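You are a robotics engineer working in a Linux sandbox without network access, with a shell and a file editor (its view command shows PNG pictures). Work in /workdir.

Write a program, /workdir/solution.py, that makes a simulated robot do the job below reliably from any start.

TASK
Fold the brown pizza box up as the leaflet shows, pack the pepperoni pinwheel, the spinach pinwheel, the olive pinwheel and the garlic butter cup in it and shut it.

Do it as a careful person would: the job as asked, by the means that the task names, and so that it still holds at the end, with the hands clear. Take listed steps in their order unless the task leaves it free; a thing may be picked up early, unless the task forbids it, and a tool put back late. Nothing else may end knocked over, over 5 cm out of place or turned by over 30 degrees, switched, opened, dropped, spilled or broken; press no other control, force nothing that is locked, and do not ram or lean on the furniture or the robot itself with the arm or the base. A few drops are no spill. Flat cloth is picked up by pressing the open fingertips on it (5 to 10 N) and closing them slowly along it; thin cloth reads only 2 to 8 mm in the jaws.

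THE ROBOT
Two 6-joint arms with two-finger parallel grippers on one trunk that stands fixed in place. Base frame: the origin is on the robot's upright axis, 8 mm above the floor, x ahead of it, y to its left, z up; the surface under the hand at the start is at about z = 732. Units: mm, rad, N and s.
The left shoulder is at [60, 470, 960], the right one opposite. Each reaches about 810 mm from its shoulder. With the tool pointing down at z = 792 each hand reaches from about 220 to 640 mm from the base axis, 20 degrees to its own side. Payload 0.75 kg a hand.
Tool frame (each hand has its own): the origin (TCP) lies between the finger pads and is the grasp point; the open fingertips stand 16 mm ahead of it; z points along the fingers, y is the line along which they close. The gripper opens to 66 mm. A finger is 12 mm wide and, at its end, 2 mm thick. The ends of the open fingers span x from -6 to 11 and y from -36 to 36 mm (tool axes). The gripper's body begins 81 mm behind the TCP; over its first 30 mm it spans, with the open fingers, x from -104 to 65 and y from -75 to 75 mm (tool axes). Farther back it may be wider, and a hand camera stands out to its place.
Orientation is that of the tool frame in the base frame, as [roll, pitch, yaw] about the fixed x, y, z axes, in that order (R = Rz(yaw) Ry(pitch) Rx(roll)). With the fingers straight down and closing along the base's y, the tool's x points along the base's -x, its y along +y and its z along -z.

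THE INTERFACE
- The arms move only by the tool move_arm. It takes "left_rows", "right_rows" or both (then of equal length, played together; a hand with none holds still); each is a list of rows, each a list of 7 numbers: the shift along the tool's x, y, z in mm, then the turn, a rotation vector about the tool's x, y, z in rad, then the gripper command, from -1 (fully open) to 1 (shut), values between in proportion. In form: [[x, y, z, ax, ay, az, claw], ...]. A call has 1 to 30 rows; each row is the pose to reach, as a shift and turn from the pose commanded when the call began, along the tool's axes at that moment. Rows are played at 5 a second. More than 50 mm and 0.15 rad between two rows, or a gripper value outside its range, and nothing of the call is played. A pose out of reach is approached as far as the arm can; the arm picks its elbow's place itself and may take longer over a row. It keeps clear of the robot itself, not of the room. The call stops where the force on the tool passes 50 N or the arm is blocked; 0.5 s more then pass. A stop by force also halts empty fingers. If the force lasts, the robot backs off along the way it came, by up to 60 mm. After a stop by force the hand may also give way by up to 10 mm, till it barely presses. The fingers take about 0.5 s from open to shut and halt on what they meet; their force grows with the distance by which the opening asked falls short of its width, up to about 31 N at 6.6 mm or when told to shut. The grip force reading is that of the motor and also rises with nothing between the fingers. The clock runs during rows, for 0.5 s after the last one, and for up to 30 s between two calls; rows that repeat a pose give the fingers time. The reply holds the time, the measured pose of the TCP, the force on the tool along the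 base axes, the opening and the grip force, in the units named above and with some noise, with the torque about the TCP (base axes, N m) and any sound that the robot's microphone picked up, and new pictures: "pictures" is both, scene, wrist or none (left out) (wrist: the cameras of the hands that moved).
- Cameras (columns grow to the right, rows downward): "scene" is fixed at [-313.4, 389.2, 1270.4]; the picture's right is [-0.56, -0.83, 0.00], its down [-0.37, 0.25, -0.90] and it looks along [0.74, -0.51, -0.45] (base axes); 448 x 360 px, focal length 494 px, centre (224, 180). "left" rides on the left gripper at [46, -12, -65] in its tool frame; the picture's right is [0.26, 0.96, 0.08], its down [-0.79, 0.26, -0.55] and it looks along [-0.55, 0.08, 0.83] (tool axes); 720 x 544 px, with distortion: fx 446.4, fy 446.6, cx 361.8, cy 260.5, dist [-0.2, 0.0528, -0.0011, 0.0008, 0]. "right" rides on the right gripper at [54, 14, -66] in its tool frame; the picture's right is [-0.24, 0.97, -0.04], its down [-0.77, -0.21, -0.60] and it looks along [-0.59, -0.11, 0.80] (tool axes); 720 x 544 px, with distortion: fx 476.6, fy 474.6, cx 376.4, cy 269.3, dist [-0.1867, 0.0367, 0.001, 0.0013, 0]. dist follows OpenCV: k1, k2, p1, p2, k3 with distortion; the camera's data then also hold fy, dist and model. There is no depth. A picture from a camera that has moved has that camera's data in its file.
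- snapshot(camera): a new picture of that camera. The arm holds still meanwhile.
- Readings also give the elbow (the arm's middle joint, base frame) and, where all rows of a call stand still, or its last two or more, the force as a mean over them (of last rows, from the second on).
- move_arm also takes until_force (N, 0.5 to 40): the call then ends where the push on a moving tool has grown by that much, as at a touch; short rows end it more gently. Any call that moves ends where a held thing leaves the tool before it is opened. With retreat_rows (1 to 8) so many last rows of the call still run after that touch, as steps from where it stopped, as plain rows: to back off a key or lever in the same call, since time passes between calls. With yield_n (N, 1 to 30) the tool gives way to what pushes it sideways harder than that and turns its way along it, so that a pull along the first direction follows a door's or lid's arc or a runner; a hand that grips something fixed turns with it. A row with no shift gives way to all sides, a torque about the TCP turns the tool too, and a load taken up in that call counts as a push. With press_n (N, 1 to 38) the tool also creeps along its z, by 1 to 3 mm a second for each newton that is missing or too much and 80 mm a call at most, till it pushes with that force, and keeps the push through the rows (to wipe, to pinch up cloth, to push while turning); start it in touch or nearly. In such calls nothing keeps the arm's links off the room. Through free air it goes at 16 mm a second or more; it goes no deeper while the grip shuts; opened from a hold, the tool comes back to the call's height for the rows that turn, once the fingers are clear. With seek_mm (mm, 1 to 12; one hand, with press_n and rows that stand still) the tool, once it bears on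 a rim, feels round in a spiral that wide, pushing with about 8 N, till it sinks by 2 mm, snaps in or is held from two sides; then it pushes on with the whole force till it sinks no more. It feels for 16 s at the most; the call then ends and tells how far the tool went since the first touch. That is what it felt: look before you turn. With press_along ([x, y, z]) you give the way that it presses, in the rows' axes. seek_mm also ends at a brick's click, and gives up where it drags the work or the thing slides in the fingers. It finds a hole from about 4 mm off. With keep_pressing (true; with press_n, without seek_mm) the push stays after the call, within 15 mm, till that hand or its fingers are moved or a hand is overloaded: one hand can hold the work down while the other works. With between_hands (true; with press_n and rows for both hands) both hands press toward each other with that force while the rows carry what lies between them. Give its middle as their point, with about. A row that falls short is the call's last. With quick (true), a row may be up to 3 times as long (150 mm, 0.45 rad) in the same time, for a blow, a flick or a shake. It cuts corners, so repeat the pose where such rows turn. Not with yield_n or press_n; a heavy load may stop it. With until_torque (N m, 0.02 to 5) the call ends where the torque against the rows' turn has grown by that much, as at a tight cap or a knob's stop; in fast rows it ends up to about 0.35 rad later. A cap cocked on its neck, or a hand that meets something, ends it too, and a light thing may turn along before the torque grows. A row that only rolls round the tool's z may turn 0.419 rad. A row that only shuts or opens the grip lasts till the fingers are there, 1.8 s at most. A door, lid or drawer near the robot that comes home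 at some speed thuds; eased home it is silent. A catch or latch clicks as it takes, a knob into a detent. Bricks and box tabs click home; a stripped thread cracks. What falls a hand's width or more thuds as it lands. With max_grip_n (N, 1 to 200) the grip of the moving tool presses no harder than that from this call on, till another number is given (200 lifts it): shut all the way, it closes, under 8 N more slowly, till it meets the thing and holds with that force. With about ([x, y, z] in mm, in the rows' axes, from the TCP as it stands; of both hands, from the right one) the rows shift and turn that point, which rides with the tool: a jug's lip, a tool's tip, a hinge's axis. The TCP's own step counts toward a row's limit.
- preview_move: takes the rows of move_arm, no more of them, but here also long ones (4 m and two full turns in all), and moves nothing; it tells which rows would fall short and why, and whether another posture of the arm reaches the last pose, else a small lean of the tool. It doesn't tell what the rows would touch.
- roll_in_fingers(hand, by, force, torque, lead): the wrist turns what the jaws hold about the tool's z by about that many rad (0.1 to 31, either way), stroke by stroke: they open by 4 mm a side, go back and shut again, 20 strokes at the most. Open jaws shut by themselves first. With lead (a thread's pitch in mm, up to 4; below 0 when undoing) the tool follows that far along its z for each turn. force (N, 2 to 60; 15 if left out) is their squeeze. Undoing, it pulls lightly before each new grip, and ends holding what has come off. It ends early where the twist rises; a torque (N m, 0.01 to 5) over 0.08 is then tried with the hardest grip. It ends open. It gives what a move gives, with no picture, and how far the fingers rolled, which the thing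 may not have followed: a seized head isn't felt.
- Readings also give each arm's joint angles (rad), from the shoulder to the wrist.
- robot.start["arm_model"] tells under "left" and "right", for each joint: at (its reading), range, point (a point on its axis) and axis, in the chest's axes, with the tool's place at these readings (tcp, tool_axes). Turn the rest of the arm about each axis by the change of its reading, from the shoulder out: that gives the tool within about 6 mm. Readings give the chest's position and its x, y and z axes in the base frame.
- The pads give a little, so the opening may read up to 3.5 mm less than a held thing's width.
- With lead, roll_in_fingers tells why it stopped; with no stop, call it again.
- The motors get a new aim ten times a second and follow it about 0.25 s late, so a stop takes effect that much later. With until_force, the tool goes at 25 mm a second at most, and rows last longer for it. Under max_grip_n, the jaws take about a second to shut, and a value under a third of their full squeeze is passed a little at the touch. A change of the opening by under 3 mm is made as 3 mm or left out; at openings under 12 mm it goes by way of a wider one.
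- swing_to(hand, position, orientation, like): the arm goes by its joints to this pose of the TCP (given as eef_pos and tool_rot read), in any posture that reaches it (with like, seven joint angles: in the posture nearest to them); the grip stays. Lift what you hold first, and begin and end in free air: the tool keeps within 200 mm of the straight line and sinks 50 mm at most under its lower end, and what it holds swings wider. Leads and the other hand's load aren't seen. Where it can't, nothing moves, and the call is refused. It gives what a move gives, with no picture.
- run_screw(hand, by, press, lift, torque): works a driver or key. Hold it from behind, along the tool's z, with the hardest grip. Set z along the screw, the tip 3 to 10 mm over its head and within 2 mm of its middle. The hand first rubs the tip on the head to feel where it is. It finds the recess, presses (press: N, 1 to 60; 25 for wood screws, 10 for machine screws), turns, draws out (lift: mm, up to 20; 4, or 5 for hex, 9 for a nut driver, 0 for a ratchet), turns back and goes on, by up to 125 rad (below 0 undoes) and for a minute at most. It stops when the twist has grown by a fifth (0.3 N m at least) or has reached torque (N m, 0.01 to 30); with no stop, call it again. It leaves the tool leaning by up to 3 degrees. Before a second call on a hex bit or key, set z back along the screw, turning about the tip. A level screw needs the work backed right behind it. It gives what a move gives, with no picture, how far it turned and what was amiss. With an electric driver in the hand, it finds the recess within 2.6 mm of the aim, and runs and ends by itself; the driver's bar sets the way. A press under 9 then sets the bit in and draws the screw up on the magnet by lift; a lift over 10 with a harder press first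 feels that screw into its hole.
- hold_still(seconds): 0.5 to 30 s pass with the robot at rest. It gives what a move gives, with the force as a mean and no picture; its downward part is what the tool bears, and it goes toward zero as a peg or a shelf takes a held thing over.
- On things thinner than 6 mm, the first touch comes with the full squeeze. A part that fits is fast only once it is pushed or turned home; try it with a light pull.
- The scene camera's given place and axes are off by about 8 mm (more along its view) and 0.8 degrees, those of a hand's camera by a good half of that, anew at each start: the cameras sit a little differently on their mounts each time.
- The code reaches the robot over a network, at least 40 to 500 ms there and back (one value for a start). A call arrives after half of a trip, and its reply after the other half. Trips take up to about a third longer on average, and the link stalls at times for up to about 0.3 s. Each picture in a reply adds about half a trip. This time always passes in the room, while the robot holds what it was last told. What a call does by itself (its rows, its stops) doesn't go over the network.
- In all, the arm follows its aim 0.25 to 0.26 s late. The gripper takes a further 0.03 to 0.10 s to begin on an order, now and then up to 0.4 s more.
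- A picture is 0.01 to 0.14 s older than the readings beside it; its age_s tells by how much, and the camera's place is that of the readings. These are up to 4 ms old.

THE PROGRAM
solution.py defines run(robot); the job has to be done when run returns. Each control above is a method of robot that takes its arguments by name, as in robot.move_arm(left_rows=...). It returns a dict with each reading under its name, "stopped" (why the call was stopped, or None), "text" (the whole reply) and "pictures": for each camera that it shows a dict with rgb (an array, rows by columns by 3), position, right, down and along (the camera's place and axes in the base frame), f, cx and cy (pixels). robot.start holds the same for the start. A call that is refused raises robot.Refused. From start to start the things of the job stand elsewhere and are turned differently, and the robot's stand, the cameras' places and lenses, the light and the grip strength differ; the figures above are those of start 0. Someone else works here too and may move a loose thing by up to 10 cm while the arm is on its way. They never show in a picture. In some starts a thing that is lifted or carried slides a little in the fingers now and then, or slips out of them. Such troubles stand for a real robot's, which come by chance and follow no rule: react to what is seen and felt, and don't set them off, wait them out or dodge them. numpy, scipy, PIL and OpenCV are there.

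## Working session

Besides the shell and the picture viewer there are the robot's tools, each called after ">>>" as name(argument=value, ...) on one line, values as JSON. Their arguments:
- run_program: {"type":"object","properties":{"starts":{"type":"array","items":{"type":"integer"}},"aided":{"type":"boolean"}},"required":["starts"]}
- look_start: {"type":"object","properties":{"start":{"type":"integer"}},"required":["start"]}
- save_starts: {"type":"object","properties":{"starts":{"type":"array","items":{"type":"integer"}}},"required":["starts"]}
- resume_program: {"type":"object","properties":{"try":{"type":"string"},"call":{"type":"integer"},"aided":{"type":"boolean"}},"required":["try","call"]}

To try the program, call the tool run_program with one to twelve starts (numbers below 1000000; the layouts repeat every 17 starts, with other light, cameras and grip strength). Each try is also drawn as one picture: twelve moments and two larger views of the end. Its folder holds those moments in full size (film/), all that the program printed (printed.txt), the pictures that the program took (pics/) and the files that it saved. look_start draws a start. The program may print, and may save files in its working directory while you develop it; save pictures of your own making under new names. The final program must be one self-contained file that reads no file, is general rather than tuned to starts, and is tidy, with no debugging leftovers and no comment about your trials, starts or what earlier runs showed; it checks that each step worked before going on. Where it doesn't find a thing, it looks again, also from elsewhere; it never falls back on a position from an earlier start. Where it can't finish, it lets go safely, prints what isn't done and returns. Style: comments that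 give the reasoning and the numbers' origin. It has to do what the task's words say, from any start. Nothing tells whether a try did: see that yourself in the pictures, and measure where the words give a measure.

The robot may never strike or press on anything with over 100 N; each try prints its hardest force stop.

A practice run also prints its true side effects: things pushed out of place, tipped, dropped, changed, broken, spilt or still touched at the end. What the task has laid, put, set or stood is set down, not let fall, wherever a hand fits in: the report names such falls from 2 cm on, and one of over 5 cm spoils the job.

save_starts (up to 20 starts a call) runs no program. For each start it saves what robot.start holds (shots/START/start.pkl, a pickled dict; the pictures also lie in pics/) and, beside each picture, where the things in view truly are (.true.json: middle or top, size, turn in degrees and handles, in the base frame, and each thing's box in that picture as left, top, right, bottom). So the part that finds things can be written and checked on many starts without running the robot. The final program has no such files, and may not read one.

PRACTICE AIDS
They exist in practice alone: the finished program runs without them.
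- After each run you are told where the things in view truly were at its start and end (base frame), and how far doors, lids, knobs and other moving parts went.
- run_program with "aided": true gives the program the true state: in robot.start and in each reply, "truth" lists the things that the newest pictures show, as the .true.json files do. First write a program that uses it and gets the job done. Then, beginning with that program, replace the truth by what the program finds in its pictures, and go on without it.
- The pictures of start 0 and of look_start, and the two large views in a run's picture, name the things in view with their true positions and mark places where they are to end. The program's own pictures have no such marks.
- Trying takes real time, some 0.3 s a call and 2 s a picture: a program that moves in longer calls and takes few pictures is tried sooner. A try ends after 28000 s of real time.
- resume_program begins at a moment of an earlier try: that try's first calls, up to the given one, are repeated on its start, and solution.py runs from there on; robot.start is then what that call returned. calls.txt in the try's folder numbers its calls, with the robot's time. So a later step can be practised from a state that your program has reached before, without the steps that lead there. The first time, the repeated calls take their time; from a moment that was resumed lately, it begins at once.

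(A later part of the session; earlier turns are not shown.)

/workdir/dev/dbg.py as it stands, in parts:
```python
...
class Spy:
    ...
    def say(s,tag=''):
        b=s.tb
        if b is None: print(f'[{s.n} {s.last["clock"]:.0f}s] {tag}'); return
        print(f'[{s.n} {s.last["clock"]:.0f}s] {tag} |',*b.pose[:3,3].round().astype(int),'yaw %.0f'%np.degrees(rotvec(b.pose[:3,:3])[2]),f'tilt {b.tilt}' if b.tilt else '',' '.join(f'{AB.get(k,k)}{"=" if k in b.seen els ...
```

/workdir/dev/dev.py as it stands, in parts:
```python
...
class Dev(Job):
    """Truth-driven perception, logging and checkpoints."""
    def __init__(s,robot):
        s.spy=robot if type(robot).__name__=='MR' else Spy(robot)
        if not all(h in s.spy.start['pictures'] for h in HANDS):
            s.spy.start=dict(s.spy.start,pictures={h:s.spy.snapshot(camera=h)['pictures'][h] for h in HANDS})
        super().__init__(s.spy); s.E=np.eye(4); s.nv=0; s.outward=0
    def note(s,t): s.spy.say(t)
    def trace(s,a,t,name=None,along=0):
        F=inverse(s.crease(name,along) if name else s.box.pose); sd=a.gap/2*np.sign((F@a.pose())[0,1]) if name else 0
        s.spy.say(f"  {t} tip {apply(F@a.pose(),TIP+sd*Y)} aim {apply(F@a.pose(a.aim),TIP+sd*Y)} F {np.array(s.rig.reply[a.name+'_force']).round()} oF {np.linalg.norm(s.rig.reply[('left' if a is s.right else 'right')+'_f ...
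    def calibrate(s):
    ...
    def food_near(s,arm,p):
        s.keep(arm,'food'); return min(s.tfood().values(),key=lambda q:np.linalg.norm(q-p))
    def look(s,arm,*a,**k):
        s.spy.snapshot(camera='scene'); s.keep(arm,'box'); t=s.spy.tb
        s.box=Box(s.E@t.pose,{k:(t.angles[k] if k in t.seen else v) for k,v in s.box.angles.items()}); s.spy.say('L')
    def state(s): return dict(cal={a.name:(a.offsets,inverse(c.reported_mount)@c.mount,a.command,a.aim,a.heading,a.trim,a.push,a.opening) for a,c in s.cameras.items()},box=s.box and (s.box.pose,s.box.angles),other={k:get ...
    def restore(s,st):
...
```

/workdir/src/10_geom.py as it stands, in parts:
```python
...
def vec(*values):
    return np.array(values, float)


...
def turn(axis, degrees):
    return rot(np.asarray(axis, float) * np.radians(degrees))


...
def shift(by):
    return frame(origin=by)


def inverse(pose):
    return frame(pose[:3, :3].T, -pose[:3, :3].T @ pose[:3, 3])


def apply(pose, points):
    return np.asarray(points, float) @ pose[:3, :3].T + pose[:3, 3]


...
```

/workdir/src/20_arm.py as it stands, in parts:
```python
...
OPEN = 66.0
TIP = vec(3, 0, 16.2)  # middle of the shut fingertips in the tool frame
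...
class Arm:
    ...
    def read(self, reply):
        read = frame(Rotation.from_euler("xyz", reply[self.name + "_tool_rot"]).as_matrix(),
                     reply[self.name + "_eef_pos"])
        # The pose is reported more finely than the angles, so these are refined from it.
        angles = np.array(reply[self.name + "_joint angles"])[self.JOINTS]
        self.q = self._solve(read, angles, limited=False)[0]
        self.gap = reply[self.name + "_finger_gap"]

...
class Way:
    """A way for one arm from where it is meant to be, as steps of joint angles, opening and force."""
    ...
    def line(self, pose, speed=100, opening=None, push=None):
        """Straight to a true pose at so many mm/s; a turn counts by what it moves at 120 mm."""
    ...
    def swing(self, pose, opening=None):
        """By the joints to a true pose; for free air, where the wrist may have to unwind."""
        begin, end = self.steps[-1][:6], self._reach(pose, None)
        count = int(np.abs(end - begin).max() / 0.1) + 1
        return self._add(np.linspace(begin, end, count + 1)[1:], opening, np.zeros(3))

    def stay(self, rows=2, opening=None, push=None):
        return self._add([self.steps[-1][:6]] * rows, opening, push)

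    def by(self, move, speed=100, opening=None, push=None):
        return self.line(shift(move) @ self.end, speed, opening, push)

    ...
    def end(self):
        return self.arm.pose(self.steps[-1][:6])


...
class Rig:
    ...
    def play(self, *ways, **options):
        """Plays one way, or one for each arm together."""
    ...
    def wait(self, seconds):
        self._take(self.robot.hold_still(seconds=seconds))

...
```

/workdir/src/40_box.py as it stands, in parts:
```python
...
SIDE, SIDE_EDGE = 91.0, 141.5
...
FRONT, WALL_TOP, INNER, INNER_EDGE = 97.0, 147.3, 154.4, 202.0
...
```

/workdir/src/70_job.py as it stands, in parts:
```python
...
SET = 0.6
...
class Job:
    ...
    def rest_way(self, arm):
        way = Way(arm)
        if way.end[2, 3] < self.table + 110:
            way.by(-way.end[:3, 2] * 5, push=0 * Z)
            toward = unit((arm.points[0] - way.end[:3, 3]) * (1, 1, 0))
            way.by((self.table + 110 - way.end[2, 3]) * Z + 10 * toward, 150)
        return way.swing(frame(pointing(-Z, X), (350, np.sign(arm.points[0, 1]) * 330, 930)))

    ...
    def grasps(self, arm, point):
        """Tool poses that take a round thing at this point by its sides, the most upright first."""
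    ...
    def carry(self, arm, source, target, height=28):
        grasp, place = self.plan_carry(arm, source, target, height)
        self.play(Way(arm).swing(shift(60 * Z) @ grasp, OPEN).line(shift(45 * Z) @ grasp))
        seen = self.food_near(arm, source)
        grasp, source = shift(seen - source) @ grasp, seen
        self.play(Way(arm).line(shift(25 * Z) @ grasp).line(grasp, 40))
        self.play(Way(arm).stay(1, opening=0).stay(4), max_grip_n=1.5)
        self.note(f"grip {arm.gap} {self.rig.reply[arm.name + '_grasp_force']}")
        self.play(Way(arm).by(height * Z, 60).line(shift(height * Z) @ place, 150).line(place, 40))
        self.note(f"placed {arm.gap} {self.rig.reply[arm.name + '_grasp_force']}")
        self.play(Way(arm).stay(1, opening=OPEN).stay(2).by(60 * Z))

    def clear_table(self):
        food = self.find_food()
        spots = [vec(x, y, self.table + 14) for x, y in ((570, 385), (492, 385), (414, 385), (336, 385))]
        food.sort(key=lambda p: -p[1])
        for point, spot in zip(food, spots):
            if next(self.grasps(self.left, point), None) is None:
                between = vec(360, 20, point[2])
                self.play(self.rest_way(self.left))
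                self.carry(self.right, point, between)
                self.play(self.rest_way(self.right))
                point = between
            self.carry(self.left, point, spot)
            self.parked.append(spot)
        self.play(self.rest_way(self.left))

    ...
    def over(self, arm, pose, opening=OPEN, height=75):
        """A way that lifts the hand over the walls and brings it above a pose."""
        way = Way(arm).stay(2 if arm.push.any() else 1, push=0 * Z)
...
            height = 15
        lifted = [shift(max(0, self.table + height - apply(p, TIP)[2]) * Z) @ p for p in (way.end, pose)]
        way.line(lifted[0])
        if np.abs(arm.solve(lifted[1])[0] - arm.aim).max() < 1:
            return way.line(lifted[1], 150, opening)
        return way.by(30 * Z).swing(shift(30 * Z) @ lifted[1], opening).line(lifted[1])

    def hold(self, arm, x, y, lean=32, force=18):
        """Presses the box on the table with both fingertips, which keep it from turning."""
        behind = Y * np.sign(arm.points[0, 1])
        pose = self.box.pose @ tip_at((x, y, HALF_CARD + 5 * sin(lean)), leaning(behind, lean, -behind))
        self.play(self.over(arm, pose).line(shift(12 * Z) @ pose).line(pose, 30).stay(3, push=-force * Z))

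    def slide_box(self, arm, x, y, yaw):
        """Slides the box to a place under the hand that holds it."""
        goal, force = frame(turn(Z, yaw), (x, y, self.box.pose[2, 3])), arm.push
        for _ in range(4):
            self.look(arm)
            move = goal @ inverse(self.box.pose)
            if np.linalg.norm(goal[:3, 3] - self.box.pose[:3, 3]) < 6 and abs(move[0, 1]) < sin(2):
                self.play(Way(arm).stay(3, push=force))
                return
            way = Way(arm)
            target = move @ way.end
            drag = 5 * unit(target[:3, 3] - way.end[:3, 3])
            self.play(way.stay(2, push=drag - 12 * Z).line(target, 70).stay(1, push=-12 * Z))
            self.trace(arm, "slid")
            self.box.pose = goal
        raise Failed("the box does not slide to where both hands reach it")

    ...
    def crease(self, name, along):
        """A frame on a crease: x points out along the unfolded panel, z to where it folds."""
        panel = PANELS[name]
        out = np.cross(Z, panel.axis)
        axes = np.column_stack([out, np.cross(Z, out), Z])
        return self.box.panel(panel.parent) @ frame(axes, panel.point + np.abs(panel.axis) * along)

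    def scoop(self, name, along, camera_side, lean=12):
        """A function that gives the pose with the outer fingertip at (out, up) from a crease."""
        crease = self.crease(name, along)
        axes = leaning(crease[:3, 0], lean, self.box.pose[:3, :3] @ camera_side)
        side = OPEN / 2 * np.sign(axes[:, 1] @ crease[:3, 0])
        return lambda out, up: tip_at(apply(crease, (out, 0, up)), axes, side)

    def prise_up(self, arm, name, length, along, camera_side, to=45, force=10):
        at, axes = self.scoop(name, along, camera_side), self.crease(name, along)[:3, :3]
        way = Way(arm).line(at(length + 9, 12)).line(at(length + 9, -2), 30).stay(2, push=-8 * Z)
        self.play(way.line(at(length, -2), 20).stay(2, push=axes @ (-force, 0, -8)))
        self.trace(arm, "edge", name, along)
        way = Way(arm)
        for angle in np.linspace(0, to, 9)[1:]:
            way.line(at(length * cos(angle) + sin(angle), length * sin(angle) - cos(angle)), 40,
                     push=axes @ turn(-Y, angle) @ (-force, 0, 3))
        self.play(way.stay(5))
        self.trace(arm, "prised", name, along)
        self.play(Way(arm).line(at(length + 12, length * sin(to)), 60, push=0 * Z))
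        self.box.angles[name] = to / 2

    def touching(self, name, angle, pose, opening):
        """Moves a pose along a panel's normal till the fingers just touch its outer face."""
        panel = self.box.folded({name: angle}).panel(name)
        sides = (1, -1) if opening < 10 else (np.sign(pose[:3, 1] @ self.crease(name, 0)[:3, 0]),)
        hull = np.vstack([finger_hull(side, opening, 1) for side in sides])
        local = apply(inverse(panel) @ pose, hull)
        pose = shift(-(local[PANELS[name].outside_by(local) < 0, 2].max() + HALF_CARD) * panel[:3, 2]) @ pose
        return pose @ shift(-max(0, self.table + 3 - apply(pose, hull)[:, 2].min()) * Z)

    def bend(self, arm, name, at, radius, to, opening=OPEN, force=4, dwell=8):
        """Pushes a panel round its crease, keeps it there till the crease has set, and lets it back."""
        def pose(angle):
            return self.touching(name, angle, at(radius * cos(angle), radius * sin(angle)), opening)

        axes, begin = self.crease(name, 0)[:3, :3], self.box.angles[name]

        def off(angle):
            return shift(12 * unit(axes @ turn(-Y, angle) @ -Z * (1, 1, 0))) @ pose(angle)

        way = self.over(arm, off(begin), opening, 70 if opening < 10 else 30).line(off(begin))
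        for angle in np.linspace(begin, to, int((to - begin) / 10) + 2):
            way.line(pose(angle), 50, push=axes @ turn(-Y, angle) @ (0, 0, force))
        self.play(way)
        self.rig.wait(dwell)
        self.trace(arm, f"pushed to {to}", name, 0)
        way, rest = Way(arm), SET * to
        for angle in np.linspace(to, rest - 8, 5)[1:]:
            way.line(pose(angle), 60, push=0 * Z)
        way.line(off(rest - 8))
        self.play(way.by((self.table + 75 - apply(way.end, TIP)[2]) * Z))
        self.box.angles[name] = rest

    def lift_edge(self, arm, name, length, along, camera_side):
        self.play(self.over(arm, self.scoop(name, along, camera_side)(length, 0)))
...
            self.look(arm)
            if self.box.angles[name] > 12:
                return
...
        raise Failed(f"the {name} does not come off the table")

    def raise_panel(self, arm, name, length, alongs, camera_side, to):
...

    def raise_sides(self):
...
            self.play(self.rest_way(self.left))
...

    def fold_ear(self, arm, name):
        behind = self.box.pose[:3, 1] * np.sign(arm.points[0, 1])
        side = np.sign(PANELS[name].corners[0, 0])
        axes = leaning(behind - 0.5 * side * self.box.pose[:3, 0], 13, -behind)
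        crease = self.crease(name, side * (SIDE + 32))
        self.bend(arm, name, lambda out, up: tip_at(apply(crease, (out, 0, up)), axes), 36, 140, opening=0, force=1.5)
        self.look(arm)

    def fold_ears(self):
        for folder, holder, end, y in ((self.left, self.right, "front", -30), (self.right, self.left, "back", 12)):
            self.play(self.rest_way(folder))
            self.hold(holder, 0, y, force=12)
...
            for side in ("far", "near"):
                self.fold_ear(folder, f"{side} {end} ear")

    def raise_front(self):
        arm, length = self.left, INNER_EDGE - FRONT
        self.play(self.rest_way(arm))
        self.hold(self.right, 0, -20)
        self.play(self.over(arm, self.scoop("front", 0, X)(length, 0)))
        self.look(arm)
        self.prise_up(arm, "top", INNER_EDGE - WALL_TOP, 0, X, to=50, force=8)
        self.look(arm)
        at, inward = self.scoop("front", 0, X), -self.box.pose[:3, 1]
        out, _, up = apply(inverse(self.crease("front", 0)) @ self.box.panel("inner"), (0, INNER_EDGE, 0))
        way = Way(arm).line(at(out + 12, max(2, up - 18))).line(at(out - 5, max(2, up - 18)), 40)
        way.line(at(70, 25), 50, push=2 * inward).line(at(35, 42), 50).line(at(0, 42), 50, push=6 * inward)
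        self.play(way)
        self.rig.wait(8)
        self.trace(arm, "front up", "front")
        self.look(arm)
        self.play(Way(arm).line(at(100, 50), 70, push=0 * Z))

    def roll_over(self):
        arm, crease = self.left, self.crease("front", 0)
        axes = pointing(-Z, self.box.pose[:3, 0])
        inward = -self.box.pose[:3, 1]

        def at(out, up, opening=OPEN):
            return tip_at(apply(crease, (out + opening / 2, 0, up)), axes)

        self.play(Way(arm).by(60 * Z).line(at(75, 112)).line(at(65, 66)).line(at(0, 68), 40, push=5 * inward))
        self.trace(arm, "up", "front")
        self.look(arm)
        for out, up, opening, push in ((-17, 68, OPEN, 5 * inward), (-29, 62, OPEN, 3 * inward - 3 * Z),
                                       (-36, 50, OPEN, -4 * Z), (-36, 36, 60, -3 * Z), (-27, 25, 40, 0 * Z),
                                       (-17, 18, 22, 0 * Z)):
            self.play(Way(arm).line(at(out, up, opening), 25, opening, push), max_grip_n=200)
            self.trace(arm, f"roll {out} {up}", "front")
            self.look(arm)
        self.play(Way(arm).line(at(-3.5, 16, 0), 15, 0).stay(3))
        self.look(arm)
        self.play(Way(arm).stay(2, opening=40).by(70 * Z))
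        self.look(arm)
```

View /workdir/v/sheet.png

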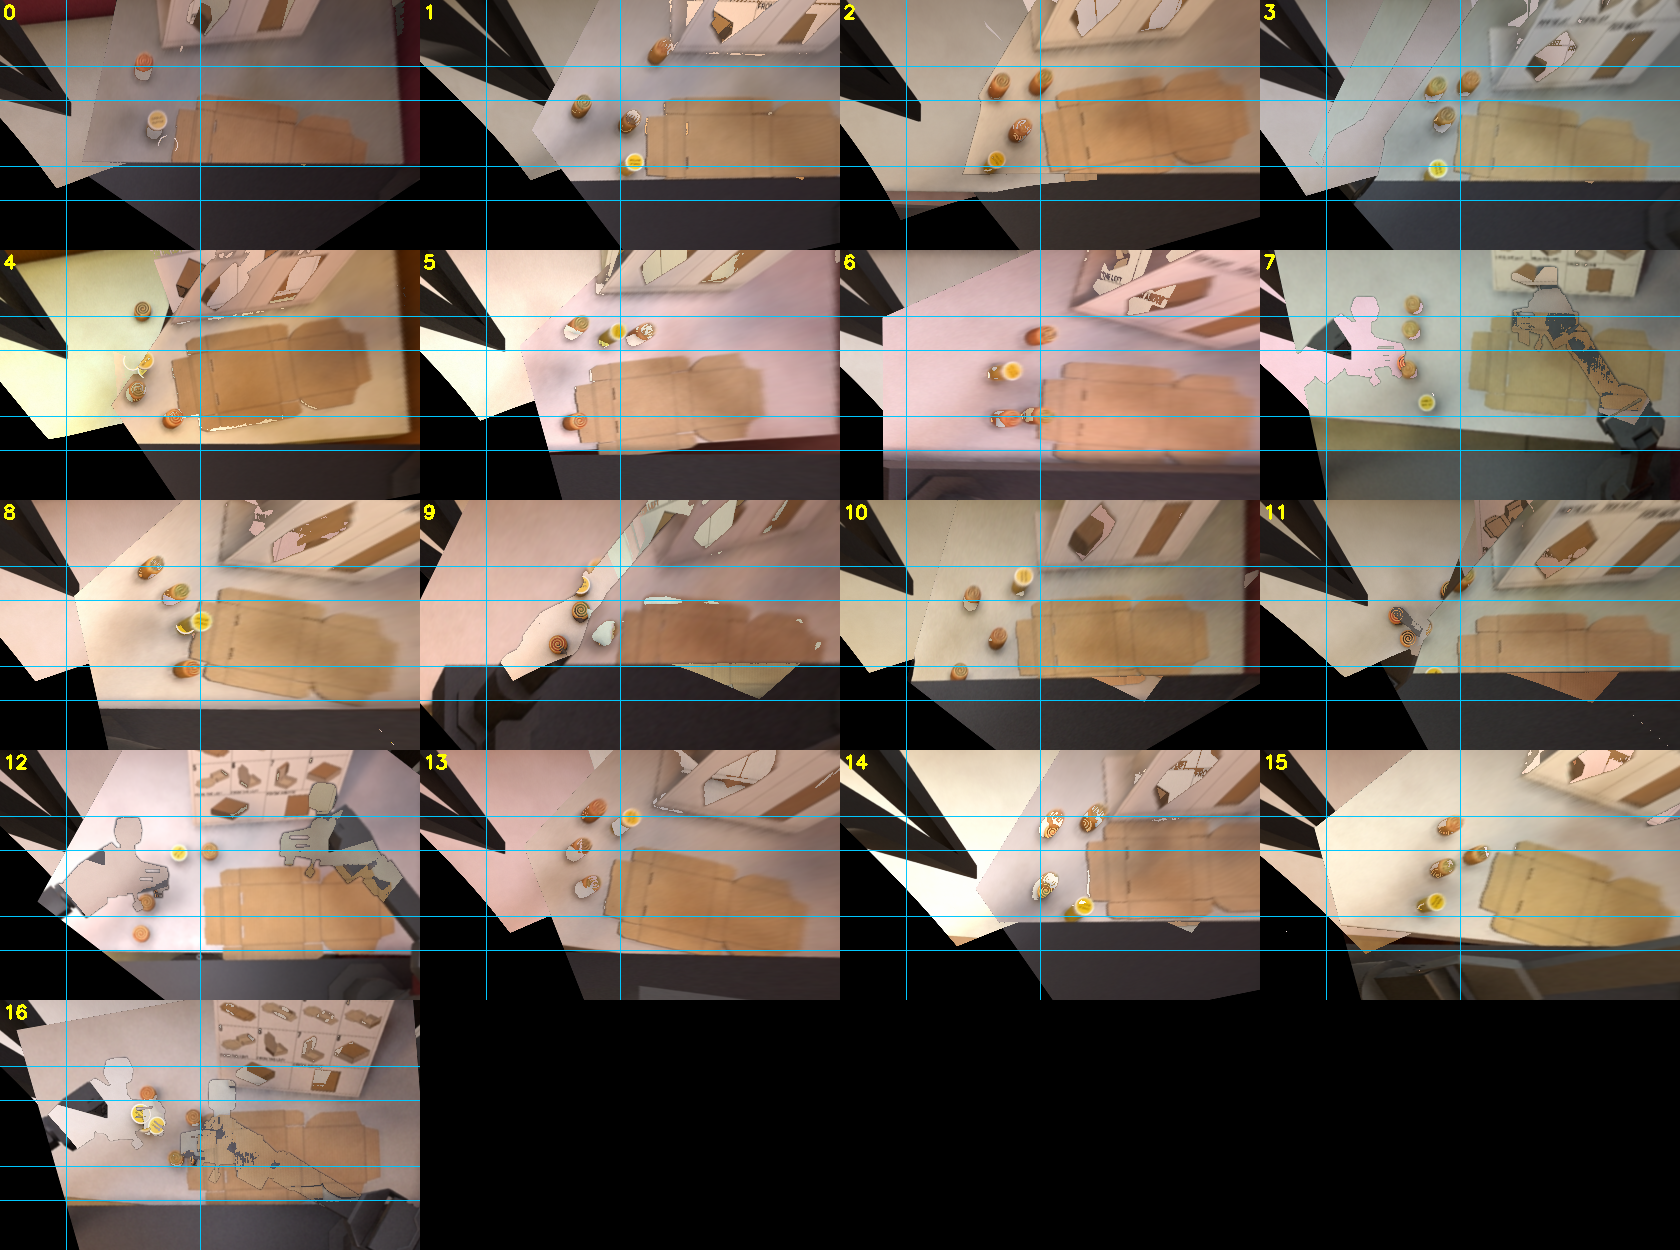

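```bash
cd /workdir
python3 - <<'E'
s=open('src/70_job.py').read()
s=s.replace("((560, 370), (470, 370), (300, 370), (570, 280))","((570, 385), (492, 385), (414, 385), (336, 385))")
s=s.replace("lean=35, force=25)","lean=32, force=18)").replace("to=48, force=13","to=45, force=10")
a=s.index("    def raise_sides"); b=s.index("    def fold_ear(")
s=s[:a]+'''    def raise_sides(self):
        self.outward = max(0, self.box.pose[0, 3] - 405)
        for name, x, place in (("far side", -25, (375, 105, 0)), ("near side", 15, (403 + self.outward, 60, -9))):
            self.play(self.rest_way(self.left))
            self.hold(self.right, x, 8, force=10)
            self.slide_box(self.right, *place)
            self.hold(self.right, x, 8)
            self.raise_panel(self.left, name, SIDE_EDGE - SIDE, (45, 82), -Y, 140)

'''+s[b:]
s=s.replace('''        way = Way(arm).stay(2 if arm.push.any() else 1, push=0 * Z)
''','''        way = Way(arm).stay(2 if arm.push.any() else 1, push=0 * Z)
        if np.linalg.norm(way.end[:3, 3] - pose[:3, 3]) < 20:
            height = 15
''')
s=s.replace("self.slide_box(arm, 380, 30, 0)","self.slide_box(arm, 385, 40, -3)")
s=s.replace('''            self.prise_up(arm, name, length, along, camera_side)
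        raise''','''            self.prise_up(arm, name, length, along, camera_side, force=force)
        raise''').replace('''        for _ in range(4):
            self.look(arm)
            if self.box.angles[name] > 12''','''        for force in (9, 11, 13, 15, 15):
            self.look(arm)
            if self.box.angles[name] > 12''')
s=s.replace('''            self.play(self.rest_way(folder))
            self.hold(holder, 0, y, force=12)
            self.look(holder)
''','''            self.play(self.rest_way(folder))
            self.hold(holder, 0, y, force=12)
            self.slide_box(holder, 395, 40, -5)
''').replace("        self.slide_box(arm, 385, 40, -3)\n","").replace("0, -20, force=20)","0, -20)").replace("max_grip_n=2)","max_grip_n=1.5)")
open('src/70_job.py','w').write(s)
s=open('dev/dev.py').read()
s=s.replace("('E','parked','springback')","('E','parked','outward')").replace("s.nv=0","s.nv=0; s.outward=0").replace("""gap {a.gap}")""","""oF {np.linalg.norm(s.rig.reply[('left' if a is s.right else 'right')+'_force']):.0f} gap {a.gap:.0f}")""")
s=s.replace("s.spy.say('look')","s.spy.say('L')")
open('dev/dev.py','w').write(s)
E
./mk calibrate,clear_table,raise_sides,fold_ears,raise_front,roll_over && ./mock | grep -E '\{|FAIL'
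```

```text
   bend:697 raise_panel:718 {'hands': 22.38} l:fFE l:fS
   bend:704 raise_panel:718 {'hands': 22.38}
   prise_up:670 lift_edge:713 {'hands': 27.99} l:nS
   prise_up:672 lift_edge:713 {'hands': 27.99}
   bend:697 raise_panel:718 {'hands': 12.7} l:nFE l:nS
   bend:704 raise_panel:718 {'hands': 12.7}
   prise_up:664 raise_front:752 {'roll': 2.95} l:inner
   prise_up:670 raise_front:752 {'roll': 2.92} l:inner
   prise_up:672 raise_front:752 {'roll': 2.9}
   raise_front:758 <module>:48 {'roll': 2.93} l:inner
   raise_front:762 <module>:48 {'roll': 2.85}
   roll_over:772 <module>:48 {'roll': 2.85}
   roll_over:778 <module>:48 {'hands': 27.42}
   roll_over:781 <module>:48 {'hands': 27.42}
```

```bash
cd /workdir && sed -i 's/0, X)/0, -X)/g; s/0, X, to=50/0, -X, to=50/; s/pointing(-Z, self.box.pose\[:3, 0\])/pointing(-Z, -self.box.pose[:3, 0])/' src/70_job.py && ./mk calibrate,clear_table,raise_sides,fold_ears,raise_front,roll_over && ./mock | grep -E '\{|FAIL' | tail -3
```

```text
   bend:704 raise_panel:718 {'hands': 12.7}
   roll_over:778 <module>:48 {'hands': 27.42}
   roll_over:781 <module>:48 {'hands': 27.42}
```

>>> run_program(starts=[7,16], aided=true)

```text
start 7: the program ran to its end; ended at 237 s after 101 calls; force stops 0; side effects: pinwheel broken; side order is still touched; picture: runs/018_start7/film.png
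truly, at the start (base frame, mm): brown pizza box middle [450.0, -235.0, 743.0], turned 176.0 degrees; pepperoni pinwheel middle [432.0, 153.0, 752.0], turned 10.0 degrees; brown pizza box inside top [450.0, -237.0, 745.0], turned 176.0 degrees; spinach pinwheel middle [550.0, 144.0, 752.0], turned 178.0 degrees; olive pinwheel middle [624.0, 138.0, 752.0], turned 91.0 degrees; garlic butter cup middle [331.0, 94.0, 752.0], turned -84.0 degrees; brown pizza box right side middle [333.0, -227.0, 743.0], turned to 0.0 degrees (shut 90.0, open 0.0); brown pizza box back wall middle [441.0, -357.0, 743.0], turned to -0.0 degrees (shut 90.0, open 0.0); brown pizza box front wall middle [459.0, -113.0, 743.0], turned to -0.0 degrees (shut 90.0, open 0.0); brown pizza box left side middle [567.0, -244.0, 743.0], turned to 0.0 degrees (shut 90.0, open 0.0); brown pizza box right back ear middle [325.0, -348.0, 743.0], turned to 0.0 degrees (shut 90.0, open 0.0); brown pizza box right front ear middle [342.0, -105.0, 743.0], turned to -0.0 degrees (shut 90.0, open 0.0); brown pizza box wall top middle [461.0, -85.0, 743.0], turned to -0.0 degrees (shut 90.0, open 0.0); brown pizza box left back ear middle [558.0, -365.0, 743.0], turned to 0.0 degrees (shut 90.0, open 0.0); brown pizza box inner wall middle [463.0, -56.0, 743.0], turned to 0.0 degrees (shut 90.0, open 0.0); brown pizza box left front ear middle [576.0, -122.0, 743.0], turned to -0.0 degrees (shut 90.0, open 0.0)
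truly, at the end (base frame, mm): brown pizza box middle [363.0, 109.0, 743.0], turned -176.0 degrees; pepperoni pinwheel middle [573.0, 386.0, 752.0], turned 41.0 degrees; brown pizza box inside top [363.0, 107.0, 745.0], turned -176.0 degrees; spinach pinwheel middle [494.0, 388.0, 752.0], turned -159.0 degrees; olive pinwheel middle [414.0, 385.0, 752.0], turned 110.0 degrees; garlic butter cup middle [341.0, 388.0, 752.0], turned -47.0 degrees; brown pizza box left side middle [480.0, 117.0, 743.0], turned to -0.0 degrees (shut 90.0, open 0.0); brown pizza box left front ear middle [472.0, 240.0, 744.0], turned to 0.0 degrees (shut 90.0, open 0.0); brown pizza box right side middle [246.0, 101.0, 744.0], turned to 0.1 degrees (shut 90.0, open 0.0); brown pizza box back wall middle [372.0, -13.0, 744.0], turned to 0.0 degrees (shut 90.0, open 0.0); brown pizza box front wall middle [355.0, 231.0, 744.0], turned to 0.1 degrees (shut 90.0, open 0.0); brown pizza box right back ear middle [255.0, -20.0, 744.0], turned to 0.1 degrees (shut 90.0, open 0.0); brown pizza box wall top middle [353.0, 260.0, 744.0], turned to -0.0 degrees (shut 90.0, open 0.0); brown pizza box right front ear middle [238.0, 223.0, 744.0], turned to 0.1 degrees (shut 90.0, open 0.0); brown pizza box left back ear middle [489.0, -4.0, 744.0], turned to 0.0 degrees (shut 90.0, open 0.0); brown pizza box inner wall middle [351.0, 288.0, 744.0], turned to -0.0 degrees (shut 90.0, open 0.0)
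truly, parts that move: brown pizza box right side turns from 90 (shut) to 0 (open) degrees: 0 at the start, 0 to 0.1 on the way, 0.1 at the end; brown pizza box back wall turns from 90 (shut) to 0 (open) degrees: -0 at the start, -0 to -0 on the way, 0 at the end; brown pizza box front wall turns from 90 (shut) to 0 (open) degrees: -0 at the start, -0 to 0.1 on the way, 0.1 at the end; brown pizza box left side turns from 90 (shut) to 0 (open) degrees: 0 at the start, 0 to 0.3 on the way, -0 at the end; brown pizza box right back ear turns from 90 (shut) to 0 (open) degrees: 0 at the start, 0 to 0.1 on the way, 0.1 at the end; brown pizza box right front ear turns from 90 (shut) to 0 (open) degrees: -0 at the start, -0 to 0.1 on the way, 0.1 at the end; brown pizza box wall top turns from 90 (shut) to 0 (open) degrees: -0 at the start, -0 to -0 on the way, -0 at the end; brown pizza box left back ear turns from 90 (shut) to 0 (open) degrees: 0 at the start, 0 to 0 on the way, 0 at the end

start 16: the program ran to its end; ended at 238 s after 100 calls; force stops 0; side effects: side order is still touched; picture: runs/018_start16/film.png
truly, at the start (base frame, mm): brown pizza box middle [320.0, -168.0, 750.0], turned -178.0 degrees; pepperoni pinwheel middle [511.0, 148.0, 759.0], turned -9.0 degrees; brown pizza box inside top [320.0, -170.0, 751.0], turned -178.0 degrees; spinach pinwheel middle [319.0, 66.0, 759.0], turned -29.0 degrees; olive pinwheel middle [441.0, 13.0, 759.0], turned -143.0 degrees; garlic butter cup middle [423.0, 157.0, 759.0], turned 50.0 degrees; brown pizza box inner wall middle [314.0, 12.0, 750.0], turned to 0.0 degrees (shut 90.0, open 0.0); brown pizza box wall top middle [315.0, -17.0, 750.0], turned to -0.0 degrees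 (shut 90.0, open 0.0); brown pizza box front wall middle [316.0, -46.0, 750.0], turned to -0.0 degrees (shut 90.0, open 0.0); brown pizza box left front ear middle [433.0, -41.0, 750.0], turned to -0.0 degrees (shut 90.0, open 0.0); brown pizza box right front ear middle [199.0, -50.0, 750.0], turned to -0.0 degrees (shut 90.0, open 0.0); brown pizza box right side middle [203.0, -172.0, 750.0], turned to 0.0 degrees (shut 90.0, open 0.0); brown pizza box left side middle [437.0, -164.0, 750.0], turned to 0.0 degrees (shut 90.0, open 0.0); brown pizza box back wall middle [325.0, -290.0, 750.0], turned to -0.0 degrees (shut 90.0, open 0.0); brown pizza box right back ear middle [208.0, -294.0, 750.0], turned to 0.0 degrees (shut 90.0, open 0.0); brown pizza box left back ear middle [442.0, -285.0, 750.0], turned to 0.0 degrees (shut 90.0, open 0.0)
truly, at the end (base frame, mm): brown pizza box middle [391.0, 59.0, 750.0], turned 173.0 degrees; pepperoni pinwheel middle [484.0, 385.0, 759.0], turned 15.0 degrees; brown pizza box inside top [391.0, 57.0, 751.0], turned 173.0 degrees; spinach pinwheel middle [407.0, 386.0, 759.0], turned 14.0 degrees; olive pinwheel middle [329.0, 386.0, 759.0], turned -111.0 degrees; garlic butter cup middle [562.0, 386.0, 759.0], turned 80.0 degrees; brown pizza box left side middle [487.0, 47.0, 775.0], turned to 79.2 degrees (shut 90.0, open 0.0); brown pizza box back wall middle [376.0, -62.0, 750.0], turned to 0.0 degrees (shut 90.0, open 0.0); brown pizza box front wall middle [407.0, 180.0, 750.0], turned to 0.0 degrees (shut 90.0, open 0.0); brown pizza box left back ear middle [472.0, -74.0, 775.0], turned to -1.0 degrees (shut 90.0, open 0.0); brown pizza box right side middle [275.0, 73.0, 750.0], turned to 0.1 degrees (shut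 90.0, open 0.0); brown pizza box left front ear middle [503.0, 168.0, 775.0], turned to -1.0 degrees (shut 90.0, open 0.0); brown pizza box wall top middle [410.0, 209.0, 750.0], turned to -0.0 degrees (shut 90.0, open 0.0); brown pizza box right back ear middle [260.0, -47.0, 750.0], turned to 0.1 degrees (shut 90.0, open 0.0); brown pizza box right front ear middle [291.0, 195.0, 750.0], turned to 0.0 degrees (shut 90.0, open 0.0); brown pizza box inner wall middle [414.0, 237.0, 750.0], turned to -0.0 degrees (shut 90.0, open 0.0)
truly, parts that move: brown pizza box inner wall turns from 90 (shut) to 0 (open) degrees: 0 at the start, 0 to 0 on the way, -0 at the end; brown pizza box wall top turns from 90 (shut) to 0 (open) degrees: -0 at the start, -0 to -0 on the way, -0 at the end; brown pizza box front wall turns from 90 (shut) to 0 (open) degrees: -0 at the start, -0 to -0 on the way, 0 at the end; brown pizza box left front ear turns from 90 (shut) to 0 (open) degrees: -0 at the start, -1 to 0.1 on the way, -1 at the end; brown pizza box right front ear turns from 90 (shut) to 0 (open) degrees: -0 at the start, -0 to -0 on the way, 0 at the end; brown pizza box right side turns from 90 (shut) to 0 (open) degrees: 0 at the start, 0 to 0.1 on the way, 0.1 at the end; brown pizza box left side turns from 90 (shut) to 0 (open) degrees: 0 at the start, 0 to 134.8 on the way, 79.2 at the end; brown pizza box back wall turns from 90 (shut) to 0 (open) degrees: -0 at the start, -0 to -0 on the way, 0 at the end
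```

```bash
cd /workdir && ./pr . 170 | grep -v -E 'cal med|placed'
```

```text
== runs/018_start16
STEP calibrate call 2
STEP clear_table call 31
[36 86s] grip 50.6 1.5 | 320 -168 750 yaw 2 
[42 101s] grip 44.9 3.7 | 320 -168 750 yaw 2 
[48 117s] grip 45.0 3.5 | 320 -168 750 yaw 2 
[54 133s] grip 44.8 2.1 | 321 -168 750 yaw 2 
STEP raise_sides call 58
[63 158s] L | 320 -168 750 yaw 2 
[64 164s] slid tip [31.6 273.4 2.2] aim [28.6 278.7 4.2] F [-8. -16. 19.] oF 6 gap 66 | 364 97 750 yaw -0 
[66 164s] L | 364 97 750 yaw -0 
[67 166s] slid tip [-21.7 16.9 2.1] aim [-24.9 21.7 4.2] F [-4. -11. 18.] oF 6 gap 66 | 364 105 750 yaw 0 
[69 166s] L | 364 105 750 yaw 0 
[75 184s] L | 365 107 750 yaw -0 
[76 188s] edge tip [52.1 2. -0.5] aim [50.5 0. -2. ] F [16. -2. 4.] oF 24 gap 66 | 365 108 750 yaw -0 
[77 192s] prised tip [37.4 2.2 34.3] aim [36.4 0. 35. ] F [19. -5. 0.] oF 24 gap 66 | 365 108 750 yaw 0 fS=44
[80 193s] L | 365 108 750 yaw 0 fS=18
[82 208s] pushed to 140 tip [-27.1 81.3 29.3] aim [-27.8 82. 25.3] F [9. -3. 3.] oF 22 gap 66 | 365 108 750 yaw 0 fS=135 fFE=-1 fBE=-1
[85 210s] L | 365 108 750 yaw 0 fS=80 fFE=-1 fBE=-1
[90 227s] L | 365 108 750 yaw 0 fS=80 fFE=-1 fBE=-1
[91 230s] slid tip [37.1 -42.4 2.1] aim [42.7 -43.1 4.1] F [-1. 3. 5.] oF 7 gap 66 | 383 64 750 yaw -4 fS=79 fFE=-1 fBE=-1
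[93 230s] L | 383 63 750 yaw -4 fS=79 fFE=-1 fBE=-1
[94 233s] slid tip [28.4 -2.2 2.3] aim [34. -2.7 4.1] F [3. 7. 7.] oF 7 gap 66 | 391 60 750 yaw -6 fS=79 fFE=-1 fBE=-1
[96 233s] L | 391 60 750 yaw -6 fS=79 fFE=-1 fBE=-1
[97 235s] slid tip [22.2 -2.5 2.2] aim [26.6 -1. 4.1] F [3. 5. 8.] oF 7 gap 66 | 392 57 750 yaw -7 fS=79 fFE=-1 fBE=-1
[99 235s] L | 392 57 750 yaw -7 fS=79 fFE=-1 fBE=-1
[100 238s] slid tip [20.2 2.4 2.1] aim [24.9 2.5 4.1] F [5. 6. 7.] oF 7 gap 66 | 391 59 750 yaw -7 fS=79 fFE=-1 fBE=-1
Traceback (most recent call last):
 File "solution.py", line 938, in run
 print('STEP',st,'call',j.spy.n+BASE); getattr(j,st)()
 ~~~~~~~~~~~~~^^
 File "solution.py", line 726, in raise_sides
 self.slide_box(self.right, *place)
 ~~~~~~~~~~~~~~^^^^^^^^^^^^^^^^^^^^
 File "solution.py", line 643, in slide_box
 raise Failed("the box does not slide to where both hands reach it")
<run_path>.Failed: the box does not slide to where both hands reach it
== runs/018_start7
STEP calibrate call 2
STEP clear_table call 31
[36 86s] grip 46.2 2.3 | 450 -235 743 yaw -4 
[42 102s] grip 44.2 7.2 | 450 -235 743 yaw -4 
[48 118s] grip 45.5 2.4 | 450 -235 743 yaw -4 
[54 135s] grip 44.6 3.9 | 450 -235 743 yaw -4 
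STEP raise_sides call 58
[63 159s] L | 450 -235 743 yaw -4 
[64 166s] slid tip [-118.6 331.7 -0.8] aim [-123.6 338.8 4.1] F [-6. -15. 19.] oF 4 gap 66 | 403 59 743 yaw 0 
[66 166s] L | 403 59 743 yaw 0 
[67 170s] slid tip [-72.3 90.1 -1.5] aim [-78.8 97.8 3.6] F [-2. -11. 17.] oF 4 gap 66 | 384 100 743 yaw 1 
[69 170s] L | 384 100 743 yaw 1 
[70 172s] slid tip [-58. 57.1 -1.6] aim [-65.3 62.6 3.3] F [-4. -16. 18.] oF 4 gap 66 | 379 106 743 yaw 1 
[72 172s] L | 379 106 743 yaw 1 
[78 192s] L | 379 107 743 yaw 1 
[79 196s] edge tip [51.4 1.2 -1.4] aim [50.5 0. -2. ] F [10. 2. -0.] oF 29 gap 66 | 379 107 743 yaw 1 
[80 200s] prised tip [19.5 -6.2 24.7] aim [36.2 0. 35. ] F [9. -7. -2.] oF 22 gap 66 | 377 108 743 yaw 1 
[83 201s] L | 377 108 743 yaw 1 
[84 205s] edge tip [51. 1.6 -1.5] aim [50.5 0. -2. ] F [19. -3. 4.] oF 27 gap 66 | 377 108 743 yaw 1 
[85 208s] prised tip [16.2 -7. 21.4] aim [36.2 0. 35. ] F [9. -7. -4.] oF 22 gap 66 | 374 108 743 yaw 2 
[88 210s] L | 374 108 743 yaw 2 
[89 214s] edge tip [51.2 1.1 -1.3] aim [50.5 0. -2. ] F [24. -4. 3.] oF 29 gap 66 | 374 108 743 yaw 2 
[90 217s] prised tip [13.4 -7.2 17.6] aim [36.2 0. 35. ] F [10. -6. -3.] oF 24 gap 66 | 372 109 743 yaw 2 
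[93 219s] L | 372 109 743 yaw 2 
[94 223s] edge tip [51.2 2.1 -1.5] aim [50.5 0. -2. ] F [25. -4. 2.] oF 30 gap 66 | 372 109 743 yaw 2 
[95 226s] prised tip [11.1 -7.4 14.6] aim [36.2 0. 35. ] F [9. -6. -3.] oF 24 gap 66 | 368 109 743 yaw 3 
[98 228s] L | 368 109 743 yaw 3 
[99 232s] edge tip [51. 0.8 -1.5] aim [50.5 0. -2. ] F [26. -5. 3.] oF 29 gap 66 | 368 109 743 yaw 3 
[100 235s] prised tip [10.4 -7.3 15.3] aim [36.3 0. 35. ] F [9. -6. -2.] oF 23 gap 66 | 363 109 743 yaw 4 
Traceback (most recent call last):
 File "solution.py", line 938, in run
 print('STEP',st,'call',j.spy.n+BASE); getattr(j,st)()
 ~~~~~~~~~~~~~^^
 File "solution.py", line 728, in raise_sides
 self.raise_panel(self.left, name, SIDE_EDGE - SIDE, (45, 82), -Y, 140)
 ~~~~~~~~~~~~~~~~^^^^^^^^^^^^^^^^^^^^^^^^^^^^^^^^^^^^^^^^^^^^^^^^^^^^^^
 File "solution.py", line 717, in raise_panel
 self.lift_edge(arm, name, length, alongs[0], camera_side)
 ~~~~~~~~~~~~~~^^^^^^^^^^^^^^^^^^^^^^^^^^^^^^^^^^^^^^^^^^^
 File "solution.py", line 714, in lift_edge
 raise Failed(f"the {name} does not come off the table")
<run_path>.Failed: the far side does not come off the table
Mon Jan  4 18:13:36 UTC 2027
```

```bash
cd /workdir
sed -i 's/< 6 and abs(move\[0, 1\]) < sin(2)/< 8 and abs(move[0, 1]) < sin(3.5)/' src/70_job.py
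cat > dev/exp.py <<'E'
def prep(s):
    s.hold(s.right,-25,8,force=10); s.slide_box(s.right,375,105,0); s.hold(s.right,-25,15,force=22)
    s.play(s.over(s.left,s.scoop('far side',45,-Y)(50,0))); s.look(s.left)
Dev.prep=prep
def rep(s,t,name='far side',along=45):
    a=s.left; s.spy.snapshot(camera='left'); F=inverse(s.crease(name,along)); sd=a.gap/2*np.sign((F@a.pose())[0,1])
    print('  ',t,apply(F@a.pose(),TIP+sd*Y),np.array(s.rig.reply['left_force']).round(),a.gap,'ang',s.spy.tb.angles[name],'x %.1f'%s.spy.tb.pose[0,3]); return s.spy.tb.angles[name]
def probe(s):
    name='far side'; L=50.5; arm=s.left
    for lean,down,rad in TRIALS:
        s.look(arm); print('trial',lean,down,rad)
        at,axes=s.scoop(name,45,-Y,lean),s.crease(name,45)[:3,:3]
        s.play(Way(arm).line(at(L+7,12),push=0*Z).line(at(L+7,-2),30).stay(2,push=-down*Z)); rep(s,'down')
        s.play(Way(arm).line(at(L,-2),20).stay(4,push=axes@(-rad,0,-down)))
        if rep(s,'in')>3: break
        z0=apply(arm.pose(),TIP)[2]
        for k in range(1,16):
            s.play(Way(arm).stay(1,push=axes@(-rad,0,-down+4*k)))
            dz=apply(arm.pose(),TIP)[2]-z0
            if dz>.5 and rep(s,k)>4: return
            if dz>5: break
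        s.play(Way(arm).line(at(L,20),push=0*Z))
Dev.probe=probe
TRIALS=[(12,8,12),(12,25,20),(25,8,12),(25,28,20)]
E
./mk prep,probe 018_start7 clear_table
```

```text
resume runs/018_start7 58
```

>>> resume_program(try="runs/018_start7", call=58, aided=true)

```text
start 7: the program ran to its end; ended at 207 s after 36 calls; force stops 0; side effects: pinwheel broken; side order is still touched; side order left side is still touched; picture: runs/019_start7/film.png
truly, at the start (base frame, mm): brown pizza box middle [450.0, -235.0, 743.0], turned 176.0 degrees; pepperoni pinwheel middle [432.0, 153.0, 752.0], turned 10.0 degrees; brown pizza box inside top [450.0, -237.0, 745.0], turned 176.0 degrees; spinach pinwheel middle [550.0, 144.0, 752.0], turned 178.0 degrees; olive pinwheel middle [624.0, 138.0, 752.0], turned 91.0 degrees; garlic butter cup middle [331.0, 94.0, 752.0], turned -84.0 degrees; brown pizza box right side middle [333.0, -227.0, 743.0], turned to 0.0 degrees (shut 90.0, open 0.0); brown pizza box back wall middle [441.0, -357.0, 743.0], turned to -0.0 degrees (shut 90.0, open 0.0); brown pizza box front wall middle [459.0, -113.0, 743.0], turned to -0.0 degrees (shut 90.0, open 0.0); brown pizza box left side middle [567.0, -244.0, 743.0], turned to 0.0 degrees (shut 90.0, open 0.0); brown pizza box right back ear middle [325.0, -348.0, 743.0], turned to 0.0 degrees (shut 90.0, open 0.0); brown pizza box right front ear middle [342.0, -105.0, 743.0], turned to -0.0 degrees (shut 90.0, open 0.0); brown pizza box wall top middle [461.0, -85.0, 743.0], turned to -0.0 degrees (shut 90.0, open 0.0); brown pizza box left back ear middle [558.0, -365.0, 743.0], turned to 0.0 degrees (shut 90.0, open 0.0); brown pizza box inner wall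 middle [463.0, -56.0, 743.0], turned to 0.0 degrees (shut 90.0, open 0.0); brown pizza box left front ear middle [576.0, -122.0, 743.0], turned to -0.0 degrees (shut 90.0, open 0.0)
truly, at the end (base frame, mm): brown pizza box middle [380.0, 106.0, 743.0], turned -179.0 degrees; pepperoni pinwheel middle [573.0, 386.0, 752.0], turned 41.0 degrees; brown pizza box inside top [380.0, 104.0, 745.0], turned -179.0 degrees; spinach pinwheel middle [494.0, 388.0, 752.0], turned -159.0 degrees; olive pinwheel middle [414.0, 385.0, 752.0], turned 110.0 degrees; garlic butter cup middle [341.0, 388.0, 752.0], turned -47.0 degrees; brown pizza box left side middle [497.0, 109.0, 747.0], turned to 7.8 degrees (shut 90.0, open 0.0); brown pizza box left front ear middle [494.0, 231.0, 747.0], turned to 0.0 degrees (shut 90.0, open 0.0); brown pizza box right side middle [263.0, 103.0, 744.0], turned to 0.1 degrees (shut 90.0, open 0.0); brown pizza box back wall middle [383.0, -16.0, 743.0], turned to 0.0 degrees (shut 90.0, open 0.0); brown pizza box front wall middle [377.0, 228.0, 744.0], turned to 0.0 degrees (shut 90.0, open 0.0); brown pizza box wall top middle [376.0, 257.0, 744.0], turned to -0.0 degrees (shut 90.0, open 0.0); brown pizza box right back ear middle [266.0, -19.0, 744.0], turned to 0.0 degrees (shut 90.0, open 0.0); brown pizza box right front ear middle [260.0, 226.0, 744.0], turned to 0.0 degrees (shut 90.0, open 0.0); brown pizza box left back ear middle [500.0, -13.0, 747.0], turned to 0.1 degrees (shut 90.0, open 0.0); brown pizza box inner wall middle [375.0, 286.0, 744.0], turned to -0.0 degrees (shut 90.0, open 0.0)
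truly, parts that move: brown pizza box right side turns from 90 (shut) to 0 (open) degrees: 0 at the start, 0 to 0.1 on the way, 0.1 at the end; brown pizza box back wall turns from 90 (shut) to 0 (open) degrees: -0 at the start, -0 to -0 on the way, 0 at the end; brown pizza box front wall turns from 90 (shut) to 0 (open) degrees: -0 at the start, -0 to -0 on the way, 0 at the end; brown pizza box left side turns from 90 (shut) to 0 (open) degrees: 0 at the start, 0 to 7.8 on the way, 7.8 at the end; brown pizza box right back ear turns from 90 (shut) to 0 (open) degrees: 0 at the start, 0 to 0.1 on the way, 0 at the end; brown pizza box right front ear turns from 90 (shut) to 0 (open) degrees: -0 at the start, -0 to -0 on the way, 0 at the end; brown pizza box wall top turns from 90 (shut) to 0 (open) degrees: -0 at the start, -0 to -0 on the way, -0 at the end; brown pizza box left back ear turns from 90 (shut) to 0 (open) degrees: 0 at the start, 0 to 0.1 on the way, 0.1 at the end
```

```bash
cd /workdir && ./pr . 170 | grep -v -E 'cal med|placed'
```

```text
== runs/019_start7
STEP prep call 60
[6 159s] L | 450 -235 743 yaw -4 
[7 166s] slid tip [-118.9 333.5 -0.6] aim [-123.6 338.8 4.1] F [-6. -13. 17.] oF 4 gap 66 | 405 59 743 yaw 1 
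[9 166s] L | 405 59 743 yaw 1 
[10 169s] slid tip [-72.9 93.8 -1.5] aim [-79.1 100.2 3.6] F [-2. -13. 18.] oF 5 gap 66 | 385 100 743 yaw 2 
[12 169s] L | 385 100 743 yaw 2 
[13 172s] slid tip [-56.5 58.2 -1.7] aim [-65.4 64.8 3.3] F [-2. -16. 17.] oF 4 gap 66 | 381 104 743 yaw 2 
[15 172s] L | 381 104 743 yaw 2 
[21 191s] L | 380 106 743 yaw 1 
STEP probe call 80
[24 194s] L | 380 106 743 yaw 1 
trial 12 8 12
 down [57. -1. -1.5] [-10. 5. 13.] 65.0 ang 0.1 x 380.4
 in [50.7 0.3 -1.5] [26. -6. 1.] 66.0 ang 0.1 x 380.3
 2 [50.5 0.3 -0.4] [18. -1. -4.] 66.0 ang 1.1 x 380.3
 3 [50.7 0.6 1.9] [13. 1. -5.] 66.0 ang 3.9 x 380.1
 4 [50.2 0.4 5.3] [18. -2. -5.] 66.0 ang 7.8 x 379.6
[36 206s] END | 380 106 743 yaw 1 fS=8
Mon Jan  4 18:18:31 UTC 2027
```

```bash
cd /workdir
python3 - <<'E'
s=open('src/70_job.py').read()
a=s.index("    def prise_up"); b=s.index("    def touching")
s=s[:a]+'''    def prise_up(self, arm, name, length, along, camera_side, height=24, force=12):
        at, crease = self.scoop(name, along, camera_side), self.crease(name, along)
        axes, start = crease[:3, :3], at(length, -2)
        way = Way(arm).line(at(length + 7, 12)).line(at(length + 7, -2), 30).stay(2, push=-8 * Z)
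        self.play(way.line(start, 20).stay(3, push=axes @ (-force, 0, -8)))
        fingertip = apply(inverse(start) @ crease, (length, 0, -2))
        first = apply(inverse(crease) @ arm.pose(), fingertip)
        lift, rows, log = 4, 8, [first]
        for _ in range(10):
            self.play(Way(arm).stay(rows, push=axes @ (-force - lift / 10, 0, lift)))
            out, _, up = apply(inverse(crease) @ arm.pose(), fingertip) - first + length * X
            log.append(vec(np.hypot(out, up), up))
            if up > height - 2 or np.hypot(out, up) < length - 5:
                break
            lift, rows = lift + min(8, 1 + 0.7 * (height - up)), 4
        self.rig.wait(3)
        self.note("prised " + " ".join(map(str, log)))
        self.play(Way(arm).stay(3, push=axes @ (8, 0, lift)).line(at(length + 12, height), 60, push=0 * Z))
        self.box.angles[name] = SET * np.degrees(np.arctan2(up, out)) or 15

'''+s[b:]
s=s.replace("for force in (9, 11, 13, 15, 15):","for force in (12, 12, 14, 16, 16):").replace("self.box.angles[name] > 12","self.box.angles[name] > 10")
s=s.replace("push=axes @ turn(-Y, angle) @ (0, 0, force))","push=axes @ turn(-Y, angle) @ (-2 * force * max(0, 1 - angle / 60), 0, force))")
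s=s.replace('self.prise_up(arm, "top", INNER_EDGE - WALL_TOP, 0, -X, to=50, force=8)','self.prise_up(arm, "front", length, 0, -X, height=40, force=8)')
open('src/70_job.py','w').write(s)
E
cat > dev/exp.py <<'E'
def traction(s):
    s.play(s.rest_way(s.right),s.rest_way(s.left)); a=s.left; d=-1
    for lean,f,v in ((0,4,40),(0,12,40),(15,4,40),(15,12,40),(32,4,40),(32,12,40),(32,4,15),(32,12,15)):
        s.hold(a,15,40,lean,f); s.spy.snapshot(camera='left'); b0=s.spy.tb.pose[:3,3].copy(); t0=apply(a.pose(),TIP)
        s.play(Way(a).by(d*40*Y,v)); s.spy.snapshot(camera='left')
        print(lean,f,v,'box',s.spy.tb.pose[:3,3]-b0,'tip',apply(a.pose(),TIP)-t0,'z %.1f'%(t0[2]-s.table),s.rig.reply['left_force']); d=-d
        s.box.pose=s.E@s.spy.tb.pose
    s.play(s.rest_way(a))
Dev.traction=traction
def grips(s):
    a=s.left
    for p in s.parked:
        g=next(s.grasps(a,p)); s.play(Way(a).swing(shift(60*Z)@g,OPEN).line(shift(45*Z)@g)); q=s.food_near(a,p); g=shift(q-p)@g
        print([(t['name'],t['size']) for t in s.spy.truth if 'size' in t and np.linalg.norm(apply(s.E,t['centre'])-q)<20])
        s.play(Way(a).line(g,40),max_grip_n=200); L=[]
        for o in range(52,38,-1):
            s.play(Way(a).stay(1,opening=o+4).stay(1,opening=o).stay(2)); f=s.rig.reply['left_grasp_force']; L.append(f'{o}:{a.gap}/{f}')
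            if f>4.5: break
        print(*L); s.play(Way(a).stay(1,opening=OPEN).by(60*Z))
Dev.grips=grips
E
./mk traction,grips,raise_sides,fold_ears,raise_front,roll_over 019_start7 prep
```

```text
resume runs/019_start7 80
```

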